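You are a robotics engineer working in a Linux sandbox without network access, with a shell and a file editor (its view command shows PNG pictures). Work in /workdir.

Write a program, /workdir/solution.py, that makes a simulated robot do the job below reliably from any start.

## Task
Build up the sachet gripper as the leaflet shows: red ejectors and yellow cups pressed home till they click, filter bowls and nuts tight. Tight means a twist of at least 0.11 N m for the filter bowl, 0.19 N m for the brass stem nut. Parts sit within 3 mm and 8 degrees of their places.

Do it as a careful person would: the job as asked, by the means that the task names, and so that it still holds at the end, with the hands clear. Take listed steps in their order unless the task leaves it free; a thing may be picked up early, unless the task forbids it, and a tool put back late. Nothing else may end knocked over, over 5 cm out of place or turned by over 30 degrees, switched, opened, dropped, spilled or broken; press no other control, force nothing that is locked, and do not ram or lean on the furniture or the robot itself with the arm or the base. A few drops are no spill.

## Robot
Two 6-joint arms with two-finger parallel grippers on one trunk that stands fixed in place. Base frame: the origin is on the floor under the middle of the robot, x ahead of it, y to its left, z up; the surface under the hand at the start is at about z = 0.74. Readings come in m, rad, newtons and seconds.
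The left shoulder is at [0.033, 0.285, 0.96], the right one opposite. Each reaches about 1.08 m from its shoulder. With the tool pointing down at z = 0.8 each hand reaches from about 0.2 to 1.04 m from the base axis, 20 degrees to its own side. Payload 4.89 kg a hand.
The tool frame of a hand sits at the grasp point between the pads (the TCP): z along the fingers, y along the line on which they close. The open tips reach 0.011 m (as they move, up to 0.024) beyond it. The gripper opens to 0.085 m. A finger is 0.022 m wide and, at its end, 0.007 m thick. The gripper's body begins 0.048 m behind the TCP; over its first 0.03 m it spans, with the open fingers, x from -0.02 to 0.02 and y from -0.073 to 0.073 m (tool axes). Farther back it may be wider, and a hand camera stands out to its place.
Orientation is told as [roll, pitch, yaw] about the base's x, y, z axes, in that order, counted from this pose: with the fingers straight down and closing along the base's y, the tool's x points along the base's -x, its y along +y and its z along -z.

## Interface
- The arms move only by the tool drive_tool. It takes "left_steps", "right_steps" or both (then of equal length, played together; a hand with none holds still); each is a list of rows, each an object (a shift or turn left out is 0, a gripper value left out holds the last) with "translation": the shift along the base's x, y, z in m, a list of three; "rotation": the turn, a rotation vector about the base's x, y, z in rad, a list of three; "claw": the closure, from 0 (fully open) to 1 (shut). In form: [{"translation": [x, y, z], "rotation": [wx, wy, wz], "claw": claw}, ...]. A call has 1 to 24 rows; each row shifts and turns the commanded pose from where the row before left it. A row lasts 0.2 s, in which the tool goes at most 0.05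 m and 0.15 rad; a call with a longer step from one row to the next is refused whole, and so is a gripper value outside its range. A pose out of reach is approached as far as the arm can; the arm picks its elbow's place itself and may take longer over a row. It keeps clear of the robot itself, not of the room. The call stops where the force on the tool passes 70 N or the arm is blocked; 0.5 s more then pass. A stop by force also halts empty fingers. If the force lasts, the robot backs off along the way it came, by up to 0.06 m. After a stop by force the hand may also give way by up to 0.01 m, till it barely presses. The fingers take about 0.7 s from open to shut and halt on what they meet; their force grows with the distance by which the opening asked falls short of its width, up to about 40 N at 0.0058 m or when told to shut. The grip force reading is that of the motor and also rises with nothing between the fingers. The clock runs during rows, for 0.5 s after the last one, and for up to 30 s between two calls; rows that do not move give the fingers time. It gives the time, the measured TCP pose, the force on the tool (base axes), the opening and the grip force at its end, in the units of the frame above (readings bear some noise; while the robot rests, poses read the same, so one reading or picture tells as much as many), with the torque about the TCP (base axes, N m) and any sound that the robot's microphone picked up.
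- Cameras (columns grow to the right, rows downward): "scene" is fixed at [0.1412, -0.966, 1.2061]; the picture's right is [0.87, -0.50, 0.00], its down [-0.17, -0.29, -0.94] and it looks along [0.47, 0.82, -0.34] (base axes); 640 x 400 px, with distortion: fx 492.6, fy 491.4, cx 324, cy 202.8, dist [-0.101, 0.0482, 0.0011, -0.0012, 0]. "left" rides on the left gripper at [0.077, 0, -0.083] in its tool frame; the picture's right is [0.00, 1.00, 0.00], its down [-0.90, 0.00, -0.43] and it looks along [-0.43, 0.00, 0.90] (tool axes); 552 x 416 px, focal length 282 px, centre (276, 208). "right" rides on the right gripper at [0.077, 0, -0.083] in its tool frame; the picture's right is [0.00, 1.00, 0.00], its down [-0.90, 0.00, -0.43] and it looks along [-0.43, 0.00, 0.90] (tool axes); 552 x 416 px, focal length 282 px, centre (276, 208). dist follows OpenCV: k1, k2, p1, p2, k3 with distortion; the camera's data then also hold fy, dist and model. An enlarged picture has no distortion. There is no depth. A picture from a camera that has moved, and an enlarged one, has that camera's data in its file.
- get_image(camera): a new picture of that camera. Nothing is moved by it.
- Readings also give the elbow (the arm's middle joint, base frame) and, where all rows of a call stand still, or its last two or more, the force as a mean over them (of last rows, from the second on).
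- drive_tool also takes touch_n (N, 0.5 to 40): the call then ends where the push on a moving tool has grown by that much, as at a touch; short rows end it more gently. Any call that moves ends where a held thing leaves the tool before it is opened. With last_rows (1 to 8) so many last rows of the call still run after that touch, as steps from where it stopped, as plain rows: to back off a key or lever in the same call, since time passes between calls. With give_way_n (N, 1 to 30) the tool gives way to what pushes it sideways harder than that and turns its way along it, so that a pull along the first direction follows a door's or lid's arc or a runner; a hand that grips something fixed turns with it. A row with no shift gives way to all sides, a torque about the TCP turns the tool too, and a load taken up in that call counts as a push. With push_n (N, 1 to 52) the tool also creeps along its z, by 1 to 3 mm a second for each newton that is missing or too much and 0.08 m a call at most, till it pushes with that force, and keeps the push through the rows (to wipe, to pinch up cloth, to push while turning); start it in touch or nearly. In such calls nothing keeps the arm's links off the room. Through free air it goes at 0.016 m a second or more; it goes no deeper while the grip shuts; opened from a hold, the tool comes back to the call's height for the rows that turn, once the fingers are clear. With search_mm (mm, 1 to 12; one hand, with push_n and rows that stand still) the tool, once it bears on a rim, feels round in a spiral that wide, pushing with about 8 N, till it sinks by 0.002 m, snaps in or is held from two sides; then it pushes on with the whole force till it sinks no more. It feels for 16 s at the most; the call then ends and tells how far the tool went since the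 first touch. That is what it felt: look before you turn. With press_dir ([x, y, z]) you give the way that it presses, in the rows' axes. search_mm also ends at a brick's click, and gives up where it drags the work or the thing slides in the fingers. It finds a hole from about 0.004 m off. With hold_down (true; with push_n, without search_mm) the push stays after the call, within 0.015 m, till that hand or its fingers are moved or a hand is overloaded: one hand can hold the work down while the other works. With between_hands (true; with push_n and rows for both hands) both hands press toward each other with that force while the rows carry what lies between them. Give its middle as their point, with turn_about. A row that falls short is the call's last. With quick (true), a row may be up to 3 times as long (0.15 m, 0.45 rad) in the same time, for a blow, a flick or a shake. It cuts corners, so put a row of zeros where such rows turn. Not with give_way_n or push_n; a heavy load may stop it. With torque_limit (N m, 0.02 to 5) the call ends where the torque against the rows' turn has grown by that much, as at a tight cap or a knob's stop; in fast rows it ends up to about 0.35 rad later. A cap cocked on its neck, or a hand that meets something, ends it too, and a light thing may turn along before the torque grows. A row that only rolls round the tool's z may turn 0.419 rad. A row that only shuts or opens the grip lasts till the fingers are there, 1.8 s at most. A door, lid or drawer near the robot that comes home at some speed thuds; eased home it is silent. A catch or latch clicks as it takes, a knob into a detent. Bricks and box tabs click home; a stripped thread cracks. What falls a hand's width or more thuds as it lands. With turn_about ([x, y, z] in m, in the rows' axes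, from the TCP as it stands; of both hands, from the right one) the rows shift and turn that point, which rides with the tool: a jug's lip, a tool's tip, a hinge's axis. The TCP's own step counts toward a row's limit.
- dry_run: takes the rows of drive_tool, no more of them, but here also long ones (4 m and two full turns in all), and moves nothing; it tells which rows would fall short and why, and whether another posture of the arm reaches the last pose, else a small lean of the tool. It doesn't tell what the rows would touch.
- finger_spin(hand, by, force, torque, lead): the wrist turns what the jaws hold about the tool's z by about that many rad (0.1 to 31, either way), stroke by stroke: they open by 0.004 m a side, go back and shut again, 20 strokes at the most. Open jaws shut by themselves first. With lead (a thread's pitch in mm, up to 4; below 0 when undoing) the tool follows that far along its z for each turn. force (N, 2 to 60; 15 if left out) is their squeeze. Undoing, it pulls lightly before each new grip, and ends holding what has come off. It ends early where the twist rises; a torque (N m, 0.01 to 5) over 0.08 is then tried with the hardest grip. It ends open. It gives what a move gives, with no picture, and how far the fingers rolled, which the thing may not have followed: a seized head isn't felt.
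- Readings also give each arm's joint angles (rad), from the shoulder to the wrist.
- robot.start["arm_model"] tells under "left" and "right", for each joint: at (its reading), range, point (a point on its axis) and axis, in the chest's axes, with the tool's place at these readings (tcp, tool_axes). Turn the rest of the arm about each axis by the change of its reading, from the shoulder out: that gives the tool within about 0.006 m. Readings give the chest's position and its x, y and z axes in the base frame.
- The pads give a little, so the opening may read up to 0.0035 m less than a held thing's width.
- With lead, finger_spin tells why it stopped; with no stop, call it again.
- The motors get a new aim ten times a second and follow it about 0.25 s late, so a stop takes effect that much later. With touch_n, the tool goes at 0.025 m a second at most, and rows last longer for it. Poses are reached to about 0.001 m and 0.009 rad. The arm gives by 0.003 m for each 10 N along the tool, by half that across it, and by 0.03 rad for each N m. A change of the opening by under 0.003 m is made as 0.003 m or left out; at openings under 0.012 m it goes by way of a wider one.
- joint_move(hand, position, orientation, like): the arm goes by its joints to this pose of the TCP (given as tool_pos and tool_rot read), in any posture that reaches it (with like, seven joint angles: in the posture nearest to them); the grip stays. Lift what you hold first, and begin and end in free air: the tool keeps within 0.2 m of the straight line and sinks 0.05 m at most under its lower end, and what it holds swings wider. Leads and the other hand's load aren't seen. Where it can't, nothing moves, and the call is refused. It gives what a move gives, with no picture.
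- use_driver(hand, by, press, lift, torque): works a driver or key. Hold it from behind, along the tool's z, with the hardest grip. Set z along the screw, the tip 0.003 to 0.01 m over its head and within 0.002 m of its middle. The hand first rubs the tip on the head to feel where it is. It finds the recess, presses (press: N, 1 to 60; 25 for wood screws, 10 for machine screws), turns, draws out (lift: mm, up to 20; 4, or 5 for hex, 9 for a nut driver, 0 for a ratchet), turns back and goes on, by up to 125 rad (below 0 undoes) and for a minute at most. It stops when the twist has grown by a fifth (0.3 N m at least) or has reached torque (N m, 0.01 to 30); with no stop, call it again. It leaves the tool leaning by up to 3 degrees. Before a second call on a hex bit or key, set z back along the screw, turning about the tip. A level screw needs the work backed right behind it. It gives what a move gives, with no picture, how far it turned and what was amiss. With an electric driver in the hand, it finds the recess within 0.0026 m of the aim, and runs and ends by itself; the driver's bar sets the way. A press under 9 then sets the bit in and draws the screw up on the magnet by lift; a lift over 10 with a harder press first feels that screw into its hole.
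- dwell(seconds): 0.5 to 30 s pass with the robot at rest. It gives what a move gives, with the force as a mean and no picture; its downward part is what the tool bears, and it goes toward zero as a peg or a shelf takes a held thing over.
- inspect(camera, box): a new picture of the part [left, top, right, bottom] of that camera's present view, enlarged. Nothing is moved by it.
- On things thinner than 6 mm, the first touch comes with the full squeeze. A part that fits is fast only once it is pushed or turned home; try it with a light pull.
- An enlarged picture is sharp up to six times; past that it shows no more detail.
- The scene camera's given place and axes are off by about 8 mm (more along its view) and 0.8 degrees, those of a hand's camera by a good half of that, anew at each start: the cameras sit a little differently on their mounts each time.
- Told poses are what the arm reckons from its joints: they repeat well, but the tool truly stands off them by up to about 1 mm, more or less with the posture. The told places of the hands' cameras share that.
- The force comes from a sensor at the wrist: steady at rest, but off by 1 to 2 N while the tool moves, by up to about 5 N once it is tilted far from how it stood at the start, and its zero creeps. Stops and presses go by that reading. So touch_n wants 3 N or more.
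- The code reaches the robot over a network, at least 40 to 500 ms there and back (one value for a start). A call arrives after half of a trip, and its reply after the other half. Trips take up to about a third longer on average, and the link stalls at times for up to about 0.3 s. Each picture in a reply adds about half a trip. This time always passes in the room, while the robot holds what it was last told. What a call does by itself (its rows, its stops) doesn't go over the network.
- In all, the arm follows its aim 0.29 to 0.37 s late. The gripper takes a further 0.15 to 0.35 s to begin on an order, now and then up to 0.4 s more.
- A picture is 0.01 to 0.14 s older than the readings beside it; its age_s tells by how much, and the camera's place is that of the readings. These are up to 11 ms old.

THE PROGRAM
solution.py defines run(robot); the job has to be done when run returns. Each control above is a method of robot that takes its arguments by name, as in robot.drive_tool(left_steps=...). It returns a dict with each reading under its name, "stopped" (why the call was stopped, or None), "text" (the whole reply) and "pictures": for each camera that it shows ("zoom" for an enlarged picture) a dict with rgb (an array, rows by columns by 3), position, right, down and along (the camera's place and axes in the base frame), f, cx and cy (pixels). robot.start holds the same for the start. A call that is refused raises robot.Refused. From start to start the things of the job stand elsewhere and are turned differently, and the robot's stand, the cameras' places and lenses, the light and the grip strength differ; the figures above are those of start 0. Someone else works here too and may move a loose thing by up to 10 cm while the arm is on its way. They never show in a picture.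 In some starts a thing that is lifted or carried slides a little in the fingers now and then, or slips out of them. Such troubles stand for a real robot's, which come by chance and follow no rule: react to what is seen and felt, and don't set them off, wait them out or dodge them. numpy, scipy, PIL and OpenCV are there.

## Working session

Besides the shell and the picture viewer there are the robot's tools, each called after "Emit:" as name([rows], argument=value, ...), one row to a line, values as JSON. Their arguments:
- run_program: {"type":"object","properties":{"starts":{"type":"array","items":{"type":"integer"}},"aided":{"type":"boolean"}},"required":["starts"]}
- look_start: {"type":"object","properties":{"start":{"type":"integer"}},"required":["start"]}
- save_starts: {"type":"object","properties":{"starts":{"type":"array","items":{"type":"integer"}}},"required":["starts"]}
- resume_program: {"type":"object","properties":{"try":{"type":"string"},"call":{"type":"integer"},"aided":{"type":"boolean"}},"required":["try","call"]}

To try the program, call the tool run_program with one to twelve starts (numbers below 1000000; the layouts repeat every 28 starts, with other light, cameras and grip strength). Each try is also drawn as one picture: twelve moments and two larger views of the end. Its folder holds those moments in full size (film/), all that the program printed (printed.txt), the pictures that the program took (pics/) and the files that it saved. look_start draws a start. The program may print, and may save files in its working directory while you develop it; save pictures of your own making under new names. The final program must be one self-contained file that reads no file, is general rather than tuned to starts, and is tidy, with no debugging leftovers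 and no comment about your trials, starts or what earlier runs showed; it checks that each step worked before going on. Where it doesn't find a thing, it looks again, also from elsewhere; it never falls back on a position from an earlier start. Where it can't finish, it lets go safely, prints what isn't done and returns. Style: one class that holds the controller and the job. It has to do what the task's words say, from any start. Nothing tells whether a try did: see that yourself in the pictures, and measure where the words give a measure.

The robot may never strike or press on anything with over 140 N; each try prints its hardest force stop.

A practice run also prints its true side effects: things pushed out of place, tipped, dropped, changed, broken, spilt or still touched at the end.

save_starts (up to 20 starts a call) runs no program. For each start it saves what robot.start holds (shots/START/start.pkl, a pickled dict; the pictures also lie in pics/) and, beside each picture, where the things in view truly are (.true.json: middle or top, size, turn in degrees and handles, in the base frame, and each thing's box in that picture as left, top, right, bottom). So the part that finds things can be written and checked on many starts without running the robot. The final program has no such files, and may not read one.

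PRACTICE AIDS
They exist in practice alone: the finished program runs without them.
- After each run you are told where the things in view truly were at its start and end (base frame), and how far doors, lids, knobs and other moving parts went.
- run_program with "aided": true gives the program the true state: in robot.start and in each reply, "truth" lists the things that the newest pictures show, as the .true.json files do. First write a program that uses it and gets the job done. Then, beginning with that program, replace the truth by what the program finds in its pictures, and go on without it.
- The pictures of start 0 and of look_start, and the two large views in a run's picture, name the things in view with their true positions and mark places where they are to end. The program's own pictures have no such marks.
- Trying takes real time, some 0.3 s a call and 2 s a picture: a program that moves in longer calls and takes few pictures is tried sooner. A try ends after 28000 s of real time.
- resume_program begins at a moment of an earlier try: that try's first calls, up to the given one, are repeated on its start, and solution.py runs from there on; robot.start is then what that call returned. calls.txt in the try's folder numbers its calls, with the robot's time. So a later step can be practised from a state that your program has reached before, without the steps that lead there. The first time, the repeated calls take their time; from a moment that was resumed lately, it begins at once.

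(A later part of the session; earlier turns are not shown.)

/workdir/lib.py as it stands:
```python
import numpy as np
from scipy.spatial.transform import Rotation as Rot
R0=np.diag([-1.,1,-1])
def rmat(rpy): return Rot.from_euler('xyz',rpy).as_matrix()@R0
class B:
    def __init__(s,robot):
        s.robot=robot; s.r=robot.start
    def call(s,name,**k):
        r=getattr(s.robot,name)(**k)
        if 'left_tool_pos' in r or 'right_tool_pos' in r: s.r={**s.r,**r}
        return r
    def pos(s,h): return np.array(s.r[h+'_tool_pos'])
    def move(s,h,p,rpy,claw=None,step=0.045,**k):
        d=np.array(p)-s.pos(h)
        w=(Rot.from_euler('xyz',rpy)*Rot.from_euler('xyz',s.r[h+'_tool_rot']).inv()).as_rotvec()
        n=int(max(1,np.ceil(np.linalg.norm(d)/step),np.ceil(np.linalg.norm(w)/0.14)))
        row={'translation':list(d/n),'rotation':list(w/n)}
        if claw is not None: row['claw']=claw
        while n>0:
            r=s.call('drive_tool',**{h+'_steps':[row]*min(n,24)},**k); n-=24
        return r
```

```bash
cd /workdir; ls runs/004_start0/pics; cat > mont.py <<'E'
import sys
from PIL import Image
# usage: mont.py out cols scale files...
out,cols,sc=sys.argv[1],int(sys.argv[2]),float(sys.argv[3]); fs=sys.argv[4:]
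ims=[Image.open(f).convert('RGB') for f in fs]
ims=[i.resize((int(i.width*sc),int(i.height*sc)),Image.LANCZOS) for i in ims]
w=max(i.width for i in ims);h=max(i.height for i in ims)
M=Image.new('RGB',(w*cols,h*((len(ims)+cols-1)//cols)))
for k,i in enumerate(ims): M.paste(i,(k%cols*w,k//cols*h))
M.save(out)
E
python3 mont.py pics/m.png 3 1 runs/004_start0/pics/00[2-9]_zoom.png runs/004_start0/pics/010_zoom.png; python3 -c "
from PIL import Image
Image.open('pics/m.png').rotate(180).save('pics/m.png')"; python3 mont.py pics/m2.png 2 1.5 runs/004_start0/pics/001*.png runs/004_start0/pics/01[1-9]*.png
```

```text
000_left.json
000_left.png
000_right.json
000_right.png
000_scene.json
000_scene.png
002_right.json
002_right.png
003_zoom.json
003_zoom.png
004_zoom.json
004_zoom.png
005_zoom.json
005_zoom.png
006_zoom.json
006_zoom.png
007_zoom.json
007_zoom.png
008_zoom.json
008_zoom.png
009_zoom.json
009_zoom.png
010_zoom.json
010_zoom.png
011_zoom.json
011_zoom.png
014_right.json
014_right.png
015_zoom.json
015_zoom.png
017_right.json
017_right.pngTraceback (most recent call last):
  File "/workdir/mont.py", line 5, in <module>
    ims=[Image.open(f).convert('RGB') for f in fs]
         ~~~~~~~~~~^^^
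    fp = builtins.open(filename, "rb")
FileNotFoundError: [Errno 2] No such file or directory: 'runs/004_start0/pics/001*.png'
```

View /workdir/pics/m.png

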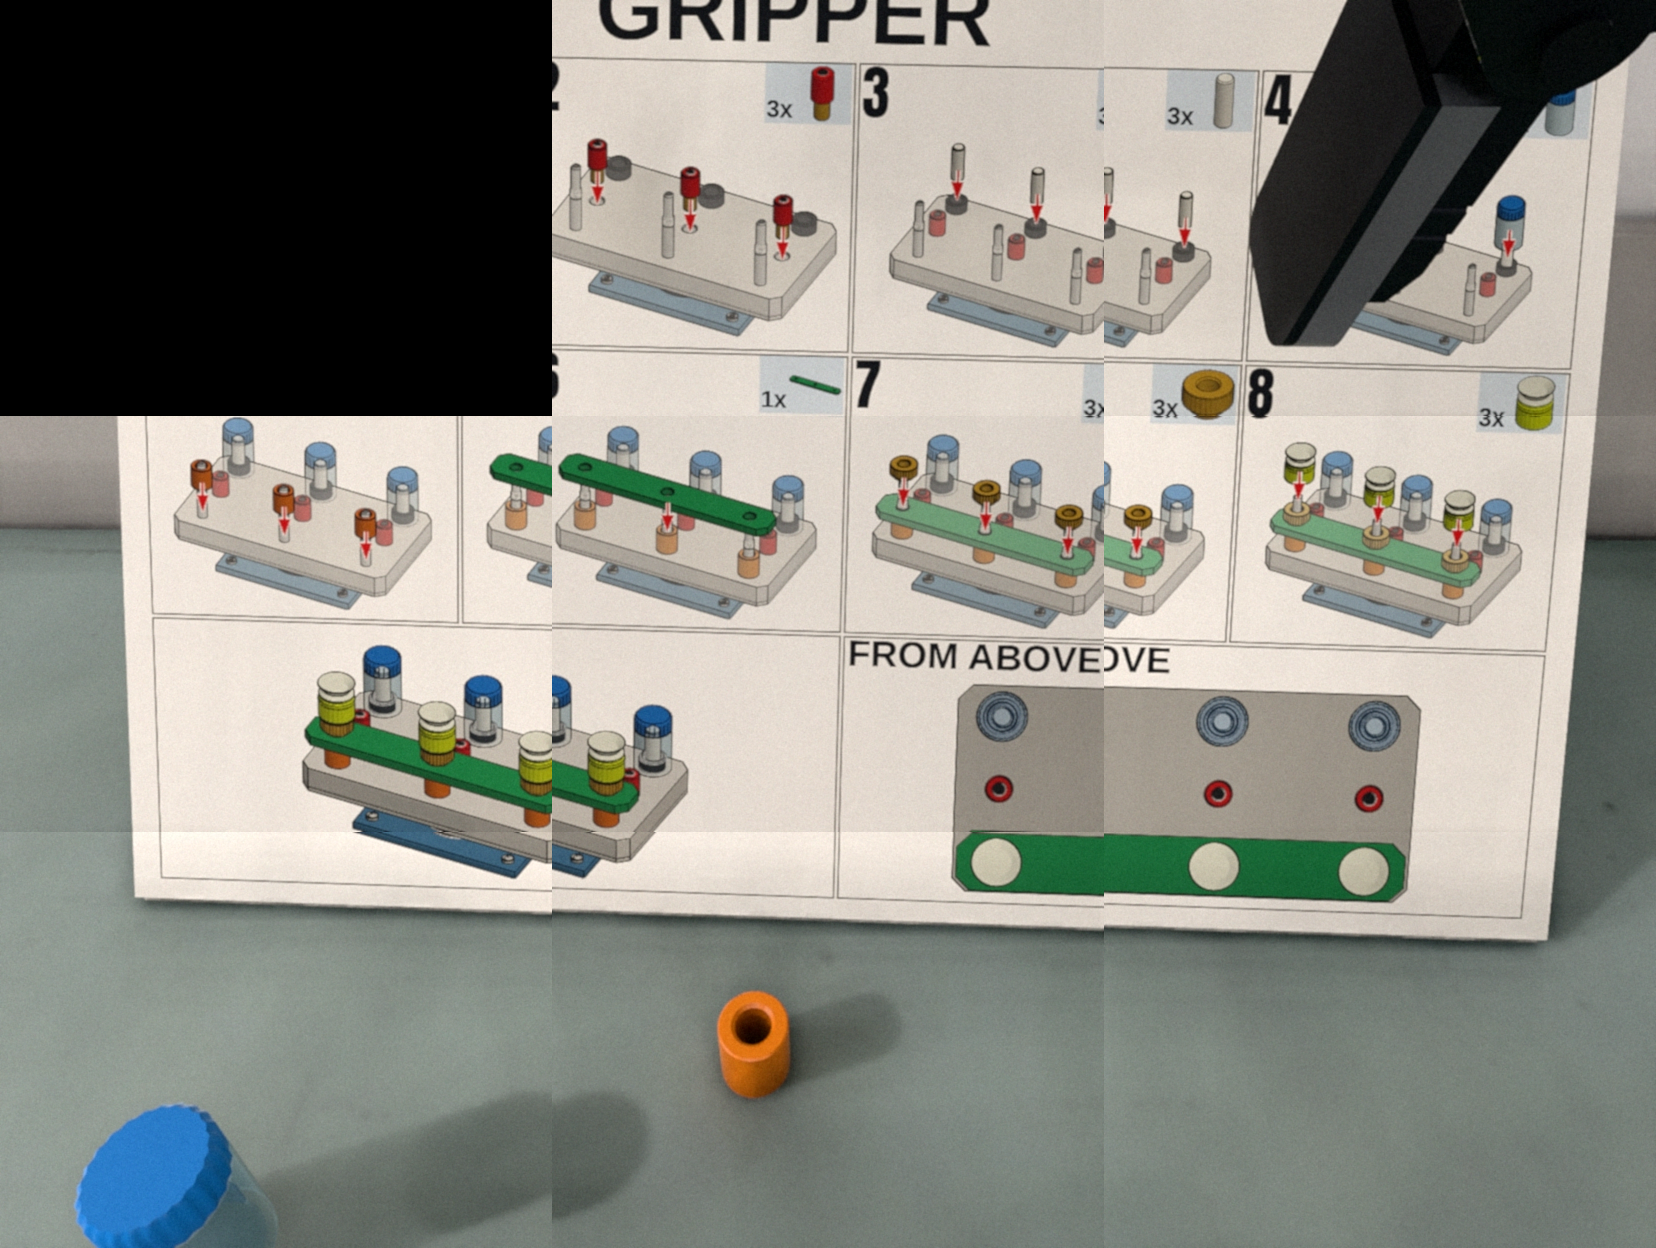

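View /workdir/pics/m2.png

```text
The path /workdir/pics/m2.png does not exist. Please provide a valid path.
```

```bash
cd /workdir; python3 mont.py pics/m2.png 2 1.5 runs/004_start0/pics/002*.png runs/004_start0/pics/01[4-9]*.png
python3 - <<'E'
import json,glob
seen={}
for s in range(14):
    th={}
    for f in glob.glob(f'shots/{s}/pics/*.true.json'):
        for t in json.load(open(f))['things']:
            th[(t['name'],tuple(t['centre']))]=t
    names={}
    for (n,c),t in th.items(): names.setdefault(n,[]).append(c[:2]); seen[n]=t
    print(s,{n:len(v) for n,v in names.items()}, [ (t['centre'],t['yaw']) for (n,c),t in th.items() if n=='backing plate'])
for n,t in seen.items(): print(t)
E
```

```text
0 {'filter element': 3, 'spacer sleeve': 3, 'backing plate': 1, 'ejector cartridge': 3, 'filter bowl': 2, 'brass stem nut': 2, 'bellows cup': 2} [([0.58, -0.355, 0.756], -100.0)]
1 {'filter element': 3, 'spacer sleeve': 3, 'backing plate': 1, 'ejector cartridge': 3, 'filter bowl': 2, 'brass stem nut': 2, 'bellows cup': 2} [([0.436, -0.292, 0.756], -72.0)]
2 {'filter element': 3, 'spacer sleeve': 3, 'backing plate': 1, 'ejector cartridge': 3, 'filter bowl': 2, 'brass stem nut': 2, 'bellows cup': 2} [([0.626, -0.272, 0.756], -73.0)]
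3 {'filter element': 3, 'spacer sleeve': 3, 'backing plate': 1, 'ejector cartridge': 3, 'filter bowl': 2, 'brass stem nut': 2, 'bellows cup': 2} [([0.465, -0.329, 0.756], -91.0)]
4 {'filter element': 3, 'spacer sleeve': 3, 'backing plate': 1, 'ejector cartridge': 3, 'filter bowl': 2, 'brass stem nut': 2, 'bellows cup': 2} [([0.556, -0.35, 0.756], -90.0)]
5 {'filter element': 3, 'spacer sleeve': 3, 'backing plate': 1, 'ejector cartridge': 3, 'filter bowl': 2, 'brass stem nut': 2, 'bellows cup': 2} [([0.644, -0.322, 0.756], -60.0)]
6 {'filter element': 3, 'spacer sleeve': 3, 'backing plate': 1, 'ejector cartridge': 3, 'filter bowl': 2, 'brass stem nut': 2, 'bellows cup': 2} [([0.484, -0.42, 0.756], -105.0)]
7 {'filter element': 3, 'spacer sleeve': 3, 'backing plate': 1, 'ejector cartridge': 3, 'filter bowl': 2, 'brass stem nut': 2, 'bellows cup': 2} [([0.437, -0.411, 0.756], -67.0)]
8 {'filter element': 3, 'spacer sleeve': 3, 'backing plate': 1, 'ejector cartridge': 3, 'filter bowl': 2, 'brass stem nut': 2, 'bellows cup': 2} [([0.543, -0.311, 0.756], -86.0)]
9 {'filter element': 3, 'spacer sleeve': 3, 'backing plate': 1, 'ejector cartridge': 3, 'filter bowl': 2, 'brass stem nut': 2, 'bellows cup': 2} [([0.533, -0.526, 0.756], -109.0)]
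10 {'filter element': 3, 'spacer sleeve': 3, 'backing plate': 1, 'ejector cartridge': 3, 'filter bowl': 2, 'brass stem nut': 2, 'bellows cup': 2} [([0.501, -0.304, 0.756], -95.0)]
11 {'filter element': 3, 'spacer sleeve': 3, 'backing plate': 1, 'ejector cartridge': 3, 'filter bowl': 2, 'brass stem nut': 2, 'bellows cup': 2} [([0.567, -0.276, 0.756], -95.0)]
12 {'filter element': 3, 'spacer sleeve': 3, 'backing plate': 1, 'ejector cartridge': 3, 'filter bowl': 2, 'brass stem nut': 2, 'bellows cup': 2} [([0.539, -0.369, 0.756], -88.0)]
13 {'filter element': 3, 'spacer sleeve': 3, 'backing plate': 1, 'ejector cartridge': 3, 'filter bowl': 2, 'brass stem nut': 2, 'bellows cup': 2} [([0.529, -0.413, 0.756], -91.0)]
{'name': 'filter element', 'centre': [0.62, -0.053, 0.758], 'size': [0.012, 0.012, 0.036], 'yaw': -172.0, 'tilt': 0, 'foot_top_z': [0.74, 0.776], 'box': [144, 173, 159, 186]}
{'name': 'spacer sleeve', 'centre': [0.689, 0.144, 0.751], 'size': [0.02, 0.019, 0.022], 'yaw': 99.0, 'tilt': 0, 'foot_top_z': [0.74, 0.762], 'box': [262, 207, 273, 221]}
{'name': 'backing plate', 'centre': [0.529, -0.413, 0.756], 'size': [0.216, 0.034, 0.008], 'yaw': -91.0, 'tilt': 0, 'foot_top_z': [0.752, 0.76]}
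{'name': 'ejector cartridge', 'centre': [0.653, -0.078, 0.758], 'size': [0.016, 0.016, 0.036], 'yaw': 112.0, 'tilt': 0, 'foot_top_z': [0.74, 0.776], 'box': [132, 190, 149, 205]}
{'name': 'filter bowl', 'centre': [0.641, -0.14, 0.765], 'size': [0.029, 0.029, 0.05], 'yaw': 4.0, 'tilt': 0, 'foot_top_z': [0.74, 0.79], 'box': [85, 179, 118, 205]}
{'name': 'brass stem nut', 'centre': [0.641, -0.523, 0.747], 'size': [0.026, 0.025, 0.014], 'yaw': 118.0, 'tilt': 0, 'foot_top_z': [0.74, 0.754]}
{'name': 'bellows cup', 'centre': [0.425, -0.226, 0.755], 'size': [0.028, 0.028, 0.03], 'yaw': -168.0, 'tilt': 0, 'foot_top_z': [0.74, 0.77], 'box': [0, 37, 26, 61]}
```

View /workdir/pics/m2.png

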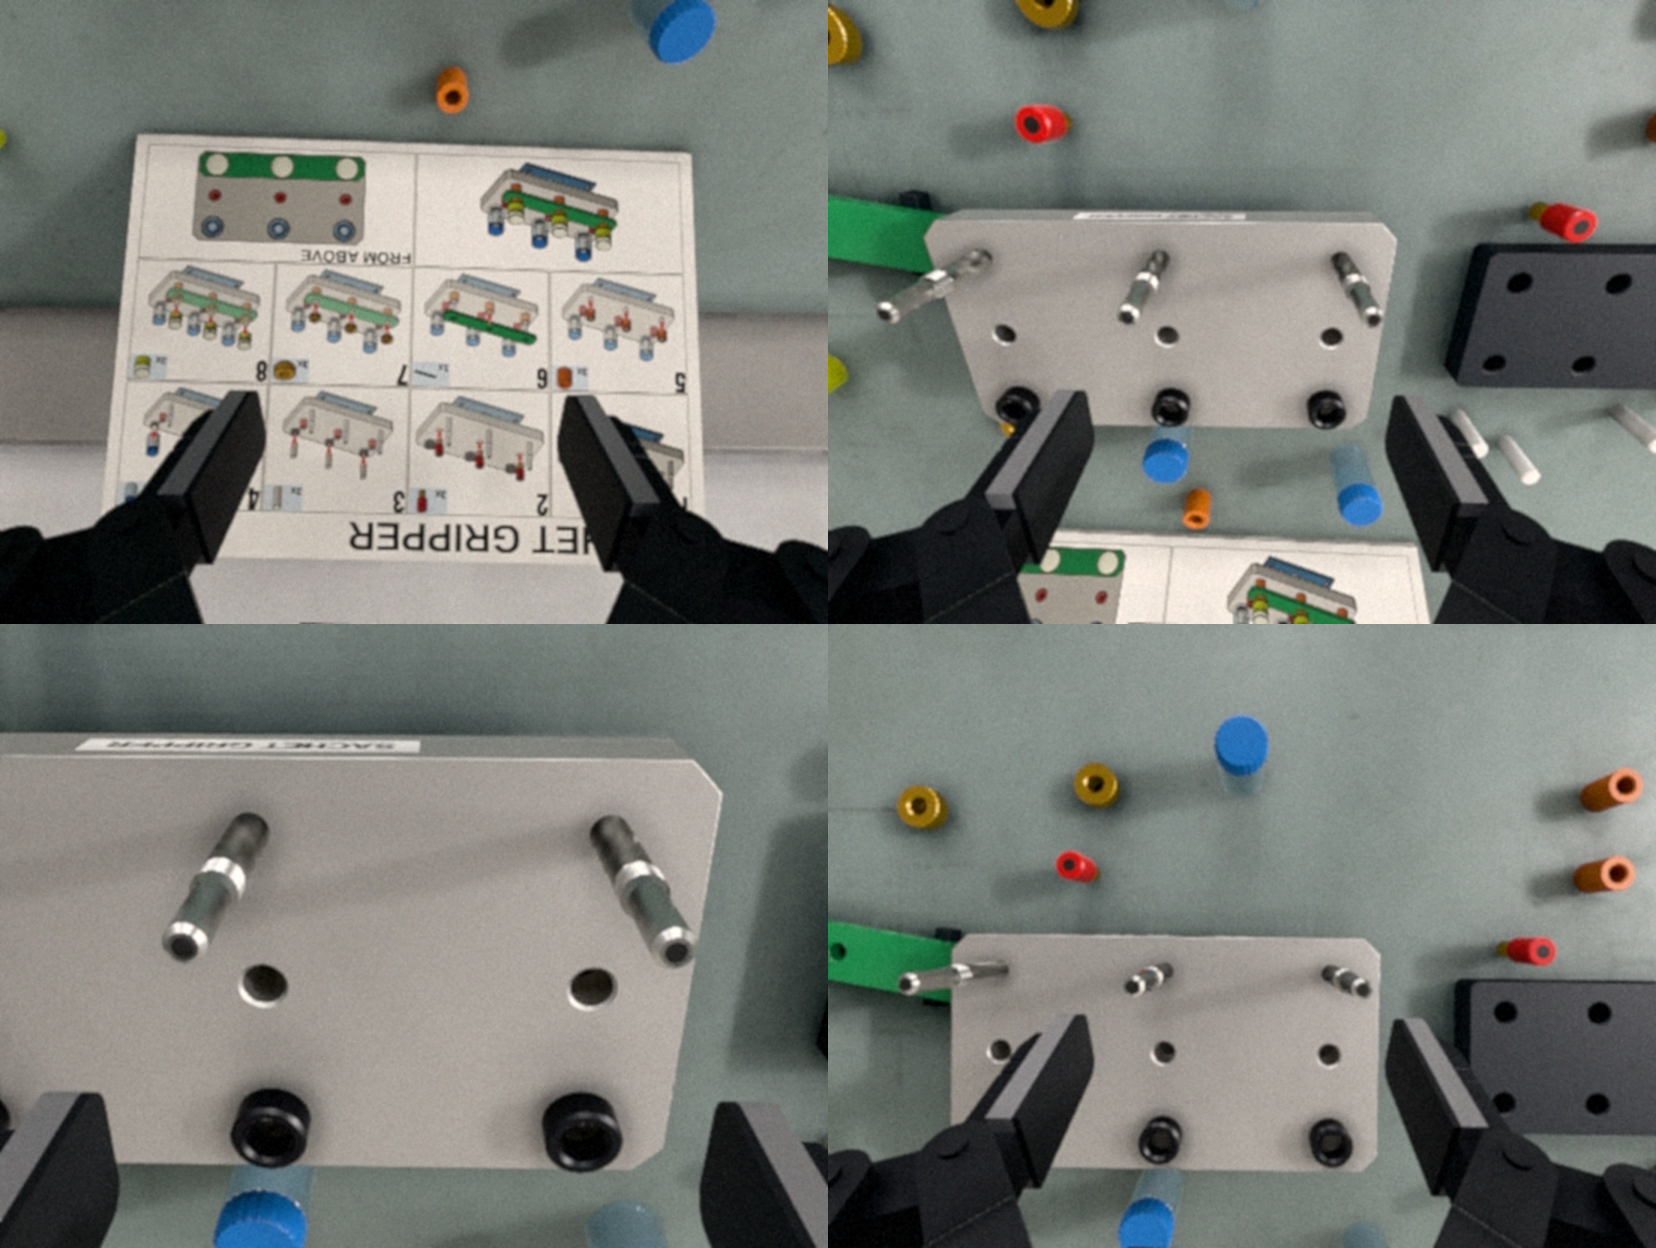

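```bash
cd /workdir; cat lib.py > solution.py; cat >> solution.py <<'E'
import pickle
def run(robot):
    b=B(robot); D=[]
    def shot(tag,box=None):
        if box is None: p=robot.get_image(camera='right')['pictures']['right']
        else: p=robot.inspect(camera='right',box=box)['pictures']['zoom']
        D.append(dict(tag=tag,pic=p,pos=b.pos('right'),rot=b.r['right_tool_rot']))
    b.move('left',[0.35,0.6,1.1],[0,0,0])
    c=np.array([0.655,-0.13,0.93])
    for yaw in (0,-0.8,-1.57,-2.4,0.8,1.57,2.4):
        if yaw==0.8: b.move('right',c,[0,0,0])
        b.move('right',c,[0,0,yaw]); b.call('dwell',seconds=0.5); shot('blk'); shot('blkz',[138-46,30,414+46,306])
    for p,rpy in (([0.62,-0.13,0.92],[0,0.4,0]),([0.6,-0.13,0.9],[0,-0.4,0]),([0.55,-0.13,0.86],[0,-0.7,0]),([0.65,-0.13,1.05],[0,0,0]),([0.65,-0.28,0.88],[0,-0.6,1.57])):
        b.move('right',p,rpy); b.call('dwell',seconds=0.5); shot('blk'); shot('blkz',[138-46,30,414+46,306])
    pickle.dump(D,open('D.pkl','wb'))
E
```

```text
(no output)
```

Emit:
run_program(starts=[0])

```text
start 0: the program ran to its end; ended at 52 s after 50 calls; force stops 0; side effects: none; picture: runs/005_start0/film.png
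truly, at the start (base frame, m): filter element middle [0.716, 0.156, 0.758], turned -35.0 degrees; spacer sleeve middle [0.477, 0.112, 0.751], turned -51.0 degrees; filter element middle [0.723, 0.043, 0.758], turned 69.0 degrees; spacer sleeve middle [0.529, 0.108, 0.751], turned -44.0 degrees; filter element middle [0.746, 0.083, 0.758], turned 13.0 degrees; spacer sleeve middle [0.812, -0.148, 0.751], turned -143.0 degrees; backing plate middle [0.58, -0.355, 0.756], turned -100.0 degrees; ejector cartridge middle [0.691, 0.222, 0.758], turned 68.0 degrees; filter bowl middle [0.765, -0.031, 0.765], turned -16.0 degrees; brass stem nut middle [0.728, -0.272, 0.747], turned 123.0 degrees; bellows cup middle [0.685, -0.551, 0.755], turned 22.0 degrees; ejector cartridge middle [0.529, -0.208, 0.758], turned -106.0 degrees; filter bowl middle [0.465, -0.112, 0.765], turned 67.0 degrees; brass stem nut middle [0.475, -0.202, 0.747], turned 19.0 degrees; bellows cup middle [0.846, -0.501, 0.755], turned 0.0 degrees; ejector cartridge middle [0.574, 0.056, 0.758], turned -159.0 degrees
truly, at the end (base frame, m): filter element middle [0.716, 0.156, 0.758], turned -35.0 degrees; spacer sleeve middle [0.477, 0.112, 0.751], turned -51.0 degrees; filter element middle [0.723, 0.043, 0.758], turned 69.0 degrees; spacer sleeve middle [0.529, 0.108, 0.751], turned -44.0 degrees; filter element middle [0.746, 0.083, 0.758], turned 13.0 degrees; spacer sleeve middle [0.812, -0.148, 0.751], turned -143.0 degrees; backing plate middle [0.58, -0.355, 0.756], turned -100.0 degrees; ejector cartridge middle [0.691, 0.222, 0.758], turned 68.0 degrees; filter bowl middle [0.765, -0.031, 0.765], turned -16.0 degrees; brass stem nut middle [0.728, -0.272, 0.747], turned 123.0 degrees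; bellows cup middle [0.685, -0.551, 0.755], turned 22.0 degrees; ejector cartridge middle [0.529, -0.208, 0.758], turned -106.0 degrees; filter bowl middle [0.465, -0.112, 0.765], turned 67.0 degrees; brass stem nut middle [0.475, -0.202, 0.747], turned 19.0 degrees; bellows cup middle [0.846, -0.501, 0.755], turned 0.0 degrees; ejector cartridge middle [0.574, 0.056, 0.758], turned -159.0 degrees
```

```bash
cd /workdir; ls . runs/005_start0; cat runs/005_start0/pics/00*zoom.json; python3 mont.py pics/m.png 4 0.9 runs/005_start0/pics/*zoom.png
```

```text
.:
lib.py
mont.py
pics
runs
shots
solution.py
start0

runs/005_start0:
D.pkl
calls.txt
film
film.png
pics
printed.txt
solution.py
{"position": [0.5783, -0.1304, 1.0132], "right": [-0.0013, 1.0, -0.0009], "down": [0.9029, 0.0016, 0.43], "along": [0.43, -0.0002, -0.9029], "f": 422.4, "cx": 276.0, "cy": 268.0, "age_s": 0.109}
```

View /workdir/pics/m.png

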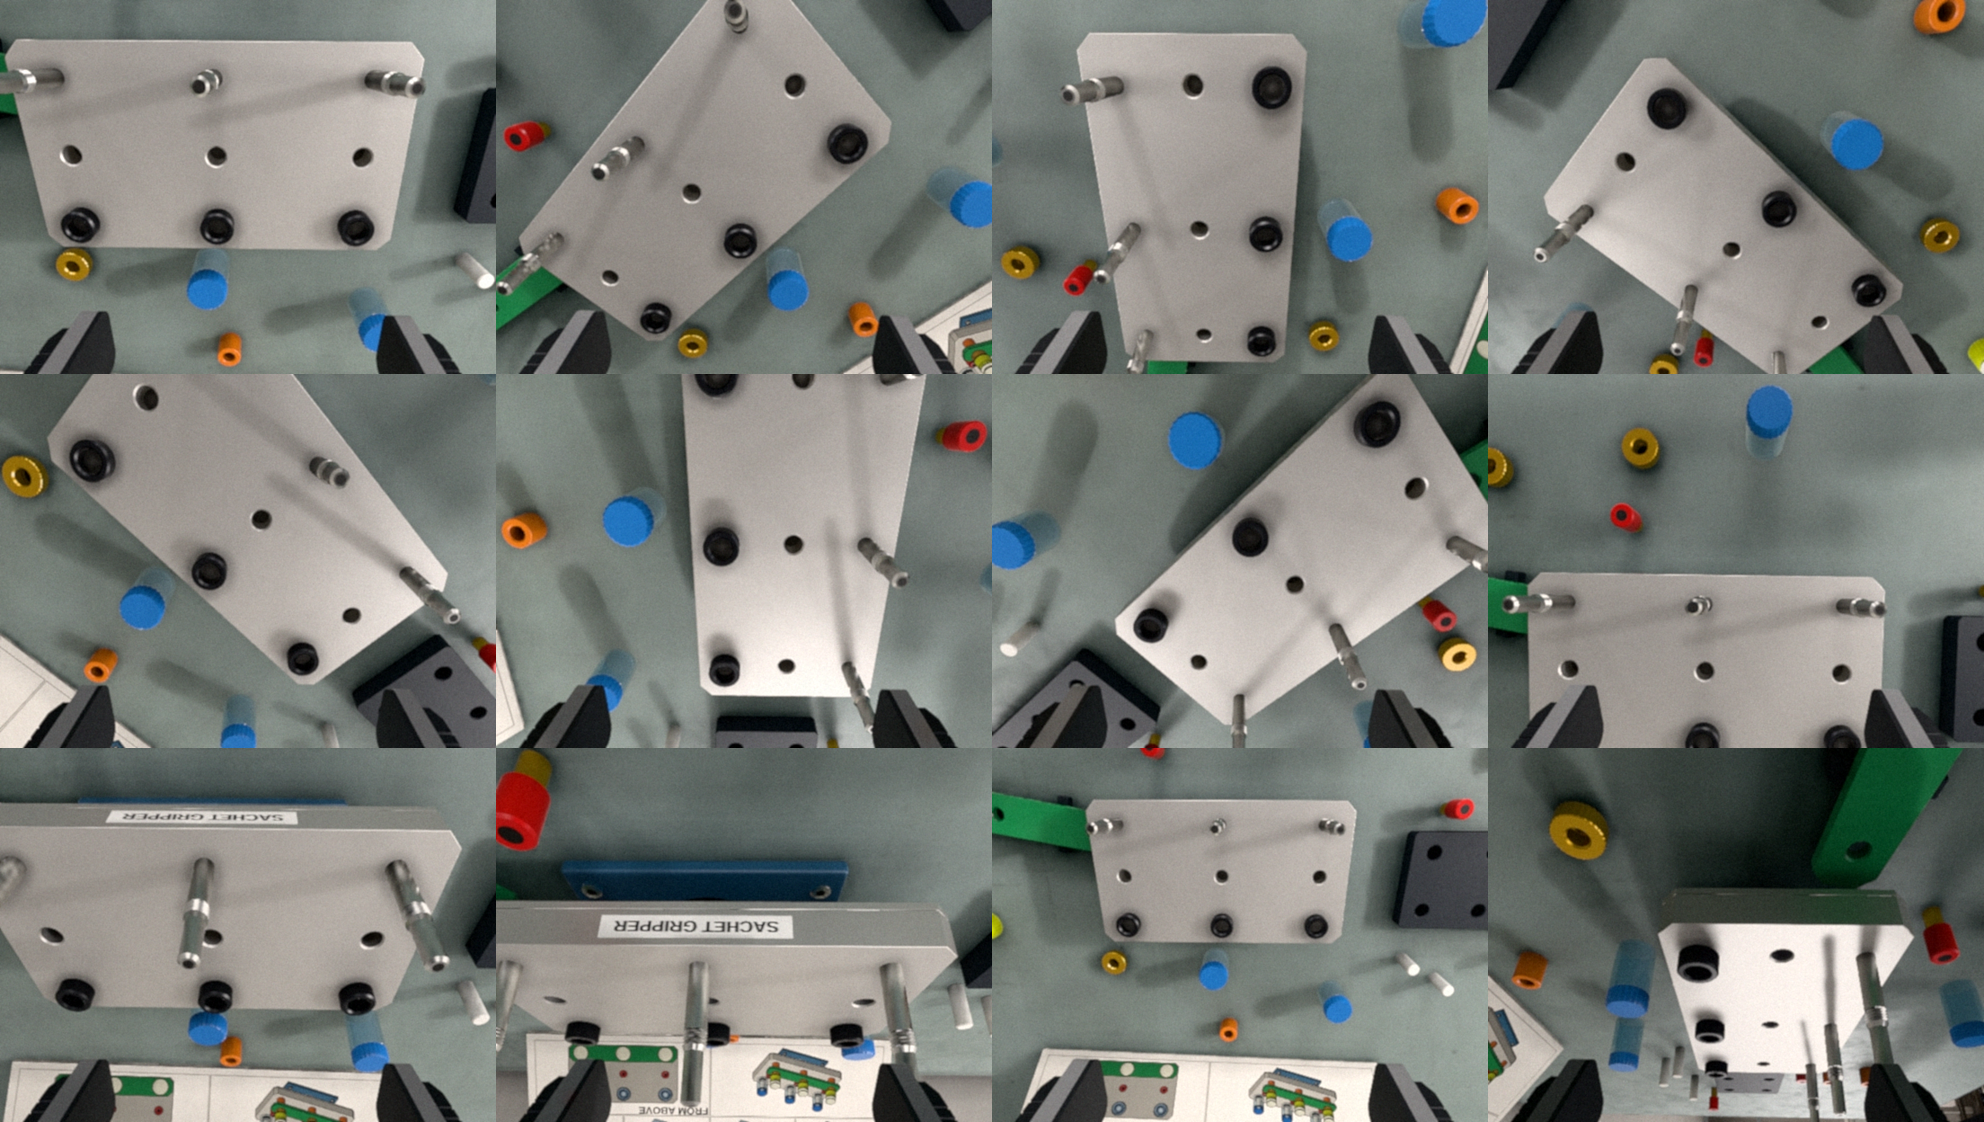

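```bash
cd /workdir; cat > ba0.py <<'E'
import pickle,numpy as np
from scipy.optimize import least_squares
from lib import *
D=[d for d in pickle.load(open('runs/005_start0/D.pkl','rb')) if d['tag']=='blkz']
L={0:dict(H0=(70,155),H1=(216,156),H2=(362,157),B0=(78,228),B1=(216,229),B2=(356,230),T1=(200,86),T2=(416,87)),
1:dict(H0=(610,277),H1=(691,192),H2=(794,85),B0=(655,319),B1=(740,242),B2=(848,144),T0=(504,290),T1=(599,172)),
2:dict(H2=(1192,85),H1=(1199,229),H0=(1204,335),B2=(1272,88),B1=(1266,235),B0=(1262,343),T2=(1070,94),T1=(1101,275)),
3:dict(H2=(1625,161),H1=(1731,249),H0=(1819,322),B2=(1666,108),B1=(1779,210),B0=(1871,291),T2=(1541,256),T1=(1677,349)),
4:dict(H0=(146,398),H1=(261,519),H2=(351,615),B0=(90,461),B1=(208,572),B2=(302,661),T1=(340,478),T2=(454,617)),
5:dict(H1=(793,544),H2=(786,666),B1=(720,548),B2=(724,671),T1=(901,578)),
6:dict(H0=(1415,487),H1=(1295,584),H2=(1199,662),B0=(1378,424),B1=(1249,538),B2=(1149,626),T1=(1359,683)),
7:dict(H0=(1568,669),H1=(1705,671),H2=(1841,673),T0=(1510,604),T1=(1695,606),T2=(1878,608)),
8:dict(H0=(51,935),H2=(371,939),T1=(188,961),T2=(438,963),B0=(73,1000),B1=(215,1002),B2=(358,1003)),
10:dict(H0=(1125,876),H1=(1221,876),H2=(1319,876),T0=(1093,828),T1=(1215,828),T2=(1339,829)),
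11:dict(H0=(1782,955),H1=(1770,1024),B0=(1697,970))}
names=sorted({n for l in L.values() for n in l})
def cam(p,c):
    R=np.array([p['right'],p['down'],p['along']]).T
    return p['position']+R@c[:3], R@Rot.from_rotvec(c[3:6]).as_matrix(), p['f']*(1+c[6])
def proj(p,c,X):
    t,R,f=cam(p,c); q=(X-t)@R
    return np.stack([p['cx']+f*q[...,0]/q[...,2],p['cy']+f*q[...,1]/q[...,2]],-1)
def res(x):
    c=x[:7];P=dict(zip(names,x[7:].reshape(-1,3)));r=[]
    for k,l in L.items():
        for n,(u,v) in l.items():
            r+=list(proj(D[k]['pic'],c,P[n])-np.array([(u-k%4*496+.5)/496*552,(v-k//4*374+.5)/374*416]))
    return np.array(r)
if __name__=='__main__':
    s=least_squares(res,np.r_[np.zeros(7),np.tile([0.65,-0.15,0.79],len(names))],x_scale=0.01)
    np.set_printoptions(precision=4,suppress=True)
    print(s.x[:7],np.std(s.fun))
    for n,p in zip(names,s.x[7:].reshape(-1,3)): print(n,p)
    np.save('c0.npy',s.x)
    for d in D:
        p=d['pic'];Rt=rmat(d['rot']); print(Rt.T@(p['position']-d['pos']),Rt.T@p['along'],Rt.T@p['right'])
E
python3 ba0.py
```

```text
[ 0.0014 -0.0016 -0.004  -0.0074 -0.0106 -0.0089  0.0047] 0.696590860716804
B0 [ 0.6704 -0.235   0.8041]
B1 [ 0.6703 -0.1502  0.8042]
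B2 [ 0.6704 -0.0654  0.8037]
H0 [ 0.6281 -0.2351  0.795 ]
H1 [ 0.628  -0.1501  0.7949]
H2 [ 0.6279 -0.0654  0.7949]
T0 [ 0.5866 -0.2338  0.8563]
T1 [ 0.5861 -0.1501  0.8544]
T2 [ 0.586  -0.0651  0.8545]
[ 0.0766 -0.0001 -0.0829] [-0.43   -0.0011  0.9029] [-0.0007  1.      0.0009]
[ 0.0764  0.0003 -0.0832] [-0.4294 -0.0014  0.9032] [0.0002 1.0001 0.0016]
[ 0.0763  0.0005 -0.0829] [-0.4304 -0.0011  0.9026] [0.0007 1.     0.0015]
[ 0.0771  0.0004 -0.0828] [-0.4316  0.0002  0.9021] [0.0009 1.     0.0003]
[ 0.0763 -0.0003 -0.083 ] [-0.4283  0.0001  0.9036] [0.0006 1.     0.0002]
[ 0.0772 -0.0006 -0.0828] [-0.4299  0.0011  0.9029] [ 0.0007  1.     -0.0009]
[ 0.0774 -0.0001 -0.083 ] [-0.4312  0.0004  0.9022] [-0.0001  0.9999 -0.0004]
[ 0.0763 -0.0004 -0.0831] [-0.4299 -0.0008  0.9029] [0.0013 1.     0.0015]
[ 0.0761  0.     -0.0827] [-0.4286  0.0003  0.9035] [ 0.0005  1.     -0.    ]
[ 0.0765 -0.0002 -0.0828] [-0.4287 -0.0004  0.9034] [0.0012 1.     0.0009]
[ 0.0768 -0.0003 -0.0828] [-0.4298 -0.      0.9029] [0.0014 1.     0.0007]
[ 0.0768 -0.0003 -0.0835] [-0.4297 -0.0002  0.903 ] [-0.0001  1.      0.0002]
```

```bash
cd /workdir; cat >> lib.py <<'E'
def brief(r,h='right'):
    skip=('left_','chest','right_joint','right_elbow','right joints')
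    return ' | '.join(l for l in r['text'].split('\n') if not l.startswith(skip))
E
cat lib.py > solution.py; cat >> solution.py <<'E'
import pickle
def run(robot):
    b=B(robot); D=[]
    def shot(tag,box=None,cam='right'):
        if box is None: p=robot.get_image(camera=cam)['pictures'][cam]
        else: p=robot.inspect(camera=cam,box=box)['pictures']['zoom']
        D.append(dict(tag=tag,pic=p,pos=b.pos('right'),rot=b.r['right_tool_rot']))
    for u,v in ((303,270),(253,254),(276,280),(497,341),(401,234),(304,205)):
        shot('prof',[u-53,v-33,u+53,v+33],'scene')
    b.move('left',[0.35,0.6,1.1],[0,0,0])
    P=lambda t,r: print(t,brief(r))
    b.move('right',[0.529,-0.208,0.9],[0,0,0]); shot('a')
    for c in (0.2,0.4,0.6,0.8,0.9,1.0,0.55):
        P(c,b.call('drive_tool',right_steps=[{'claw':c}])); shot('claw')
    P('down',b.move('right',[0.529,-0.208,0.783],[0,0,0],step=0.02)); shot('around')
    P('grip',b.call('drive_tool',right_steps=[{'claw':1}])); shot('grip')
    P('up',b.move('right',[0.529,-0.208,0.92],[0,0,0],step=0.02)); shot('up')
    b.move('right',[0.628,-0.2351,0.92],[0,0,0],step=0.03)
    P('over',b.move('right',[0.628,-0.2351,0.845],[0,0,0],step=0.02)); shot('over'); shot('s',[280,190,400,290],'scene')
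    P('push',b.call('drive_tool',right_steps=[{}]*5,push_n=20,search_mm=4)); shot('pushed'); shot('s',[280,190,400,290],'scene')
    P('open',b.call('drive_tool',right_steps=[{'claw':0.6}]))
    P('up',b.move('right',[0.628,-0.2351,0.92],[0,0,0],step=0.03));shot('s',[280,190,400,290],'scene')
    pickle.dump(D,open('D.pkl','wb'))
E
```

```text
(no output)
```

Emit:
run_program(starts=[0])

```text
start 0: the program ran to its end; ended at 37 s after 39 calls; force stops 0; side effects: none; picture: runs/006_start0/film.png
truly, at the start (base frame, m): filter element middle [0.716, 0.156, 0.758], turned -35.0 degrees; spacer sleeve middle [0.477, 0.112, 0.751], turned -51.0 degrees; filter element middle [0.723, 0.043, 0.758], turned 69.0 degrees; spacer sleeve middle [0.529, 0.108, 0.751], turned -44.0 degrees; filter element middle [0.746, 0.083, 0.758], turned 13.0 degrees; spacer sleeve middle [0.812, -0.148, 0.751], turned -143.0 degrees; backing plate middle [0.58, -0.355, 0.756], turned -100.0 degrees; ejector cartridge middle [0.691, 0.222, 0.758], turned 68.0 degrees; filter bowl middle [0.765, -0.031, 0.765], turned -16.0 degrees; brass stem nut middle [0.728, -0.272, 0.747], turned 123.0 degrees; bellows cup middle [0.685, -0.551, 0.755], turned 22.0 degrees; ejector cartridge middle [0.529, -0.208, 0.758], turned -106.0 degrees; filter bowl middle [0.465, -0.112, 0.765], turned 67.0 degrees; brass stem nut middle [0.475, -0.202, 0.747], turned 19.0 degrees; bellows cup middle [0.846, -0.501, 0.755], turned 0.0 degrees; ejector cartridge middle [0.574, 0.056, 0.758], turned -159.0 degrees
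truly, at the end (base frame, m): filter element middle [0.716, 0.156, 0.758], turned -35.0 degrees; spacer sleeve middle [0.477, 0.112, 0.751], turned -51.0 degrees; filter element middle [0.723, 0.043, 0.758], turned 69.0 degrees; spacer sleeve middle [0.529, 0.108, 0.751], turned -44.0 degrees; filter element middle [0.746, 0.083, 0.758], turned 13.0 degrees; spacer sleeve middle [0.812, -0.148, 0.751], turned -143.0 degrees; backing plate middle [0.58, -0.355, 0.756], turned -100.0 degrees; ejector cartridge middle [0.691, 0.222, 0.758], turned 68.0 degrees; filter bowl middle [0.765, -0.031, 0.765], turned -16.0 degrees; brass stem nut middle [0.728, -0.272, 0.747], turned 123.0 degrees; bellows cup middle [0.685, -0.551, 0.755], turned 22.0 degrees; ejector cartridge middle [0.628, -0.235, 0.802], turned -106.0 degrees; filter bowl middle [0.465, -0.112, 0.765], turned 67.0 degrees; brass stem nut middle [0.475, -0.202, 0.747], turned 19.0 degrees; bellows cup middle [0.846, -0.501, 0.755], turned 0.0 degrees; ejector cartridge middle [0.574, 0.056, 0.758], turned -159.0 degrees
ight_moment: [-0.01, 0.02, 0.01] | right_finger_gap: 0.0084 | right_gripper_force: 0.1
1.0 time: 15.3 | right_tool_pos: [0.5291, -0.2077, 0.9] | right_tool_rot: [0.0, 0.0, 0.002] | right_wrist_force: [0.2, 0.4, 0.1] | right_mean force: [0.19, 0.22, -0.21] | right_moment: [-0.06, 0.02, 0.01] | right_finger_gap: 0.0 | right_gripper_force: 28.7
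0.55 time: 17.1 | right_tool_pos: [0.5291, -0.2078, 0.9] | right_tool_rot: [0.0, 0.0, 0.002] | right_wrist_force: [0.3, 0.5, -0.1] | right_mean force: [0.19, 0.25, -0.21] | right_moment: [-0.07, 0.05, 0.02] | right_finger_gap: 0.038 | right_gripper_force: 0.1
down time: 19.3 | right_tool_pos: [0.5294, -0.2075, 0.7831] | right_tool_rot: [0.0, 0.0, 0.002] | right_wrist_force: [0.3, 0.8, 0.2] | right_moment: [-0.12, 0.06, 0.01] | right_finger_gap: 0.038 | right_gripper_force: 0.0
grip time: 21.0 | right_tool_pos: [0.5293, -0.2075, 0.7831] | right_tool_rot: [0.0, 0.0, 0.002] | right_wrist_force: [0.3, 0.5, 0.1] | right_mean force: [0.34, 0.53, 0.25] | right_moment: [-0.08, 0.03, 0.01] | right_finger_gap: 0.016 | right_gripper_force: 40.1
up time: 23.5 | right_tool_pos: [0.529, -0.2085, 0.9203] | right_tool_rot: [0.0, -0.002, -0.005] | right_wrist_force: [0.2, 0.2, -0.8] | right_moment: [-0.04, 0.04, -0.02] | right_finger_gap: 0.016 | right_gripper_force: 39.2
over time: 27.0 | right_tool_pos: [0.6281, -0.2353, 0.8453] | right_tool_rot: [0.0, 0.0, 0.002] | right_wrist_force: [-0.3, 0.5, -0.2] | right_moment: [-0.06, -0.03, 0.02] | right_finger_gap: 0.016 | right_gripper_force: 40.0
push time: 33.4 | right_tool_pos: [0.6286, -0.2348, 0.8258] | right_tool_rot: [-0.003, 0.002, 0.0] | right_wrist_force: [0.0, 0.2, 2.1] | right_mean force: [0.26, 0.1, 8.47] | right_moment: [-0.01, -0.02, 0.01] | right_finger_gap: 0.016 | right_gripper_force: 39.6 | the right tool went since the first touch: [0.0002, 0.0003, -0.0076] | stopped in row 5 (right hand): it sank and bears again, or is held from two sides; the commanded pose is now the measured one
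open time: 35.1 | right_tool_pos: [0.6286, -0.2348, 0.826] | right_tool_rot: [-0.003, 0.004, 0.0] | right_wrist_force: [-0.2, -0.2, 0.9] | right_mean force: [-0.25, -0.12, 0.81] | right_moment: [0.02, -0.01, 0.01] | right_finger_gap: 0.0344 | right_gripper_force: 0.1
up time: 36.8 | right_tool_pos: [0.6281, -0.2349, 0.9198] | right_tool_rot: [-0.003, 0.002, 0.0] | right_wrist_force: [-0.5, -0.1, -0.6] | right_moment: [-0.01, -0.05, 0.01] | right_finger_gap: 0.0344 | right_gripper_force: 0.0
```

```bash
cd /workdir; cut -c1-300 runs/006_start0/printed.txt | head -5; ls runs/006_start0/pics/*.png | tr '\n' ' ' | sed 's#runs/006_start0/pics/##g'; python3 mont.py pics/m.png 3 1 $(ls runs/006_start0/pics/*zoom.png); python3 mont.py pics/m2.png 3 1 $(ls runs/006_start0/pics/*right.png | tail -6)
```

```text
0.2 time: 7.2 | right_tool_pos: [0.5291, -0.2077, 0.9] | right_tool_rot: [0.0, 0.0, 0.002] | right_wrist_force: [-0.1, 0.3, -0.1] | right_mean force: [0.12, 0.23, -0.2] | right_moment: [-0.05, -0.01, 0.02] | right_finger_gap: 0.068 | right_gripper_force: 0.0
0.4 time: 8.8 | right_tool_pos: [0.5291, -0.2077, 0.9] | right_tool_rot: [0.0, 0.0, 0.002] | right_wrist_force: [-0.1, 0.2, -0.5] | right_mean force: [0.13, 0.25, -0.19] | right_moment: [-0.03, -0.01, 0.02] | right_finger_gap: 0.0512 | right_gripper_force: 0.1
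0.6 time: 10.4 | right_tool_pos: [0.5291, -0.2077, 0.9] | right_tool_rot: [0.0, 0.0, 0.002] | right_wrist_force: [0.0, 0.1, 0.3] | right_mean force: [0.14, 0.27, -0.18] | right_moment: [-0.02, 0.0, 0.02] | right_finger_gap: 0.034 | right_gripper_force: 0.0
0.8 time: 11.9 | right_tool_pos: [0.5291, -0.2077, 0.9001] | right_tool_rot: [0.0, 0.0, 0.002] | right_wrist_force: [0.3, 0.2, -0.4] | right_mean force: [0.15, 0.26, -0.17] | right_moment: [-0.03, 0.04, 0.01] | right_finger_gap: 0.0172 | right_gripper_force: 0.1
0.9 time: 13.5 | right_tool_pos: [0.5291, -0.2077, 0.9001] | right_tool_rot: [0.0, 0.0, 0.002] | right_wrist_force: [0.2, 0.1, -0.4] | right_mean force: [0.17, 0.25, -0.17] | right_moment: [-0.01, 0.02, 0.01] | right_finger_gap: 0.0084 | right_gripper_force: 0.1
000_left.png 000_right.png 000_scene.png 001_zoom.png 002_zoom.png 003_zoom.png 004_zoom.png 005_zoom.png 006_zoom.png 010_right.png 012_right.png 014_right.png 016_right.png 019_right.png 021_right.png 023_right.png 026_right.png 028_right.png 030_right.png 033_right.png 036_right.png 037_zoom.png 040_right.png 041_zoom.png 044_zoom.png 
```

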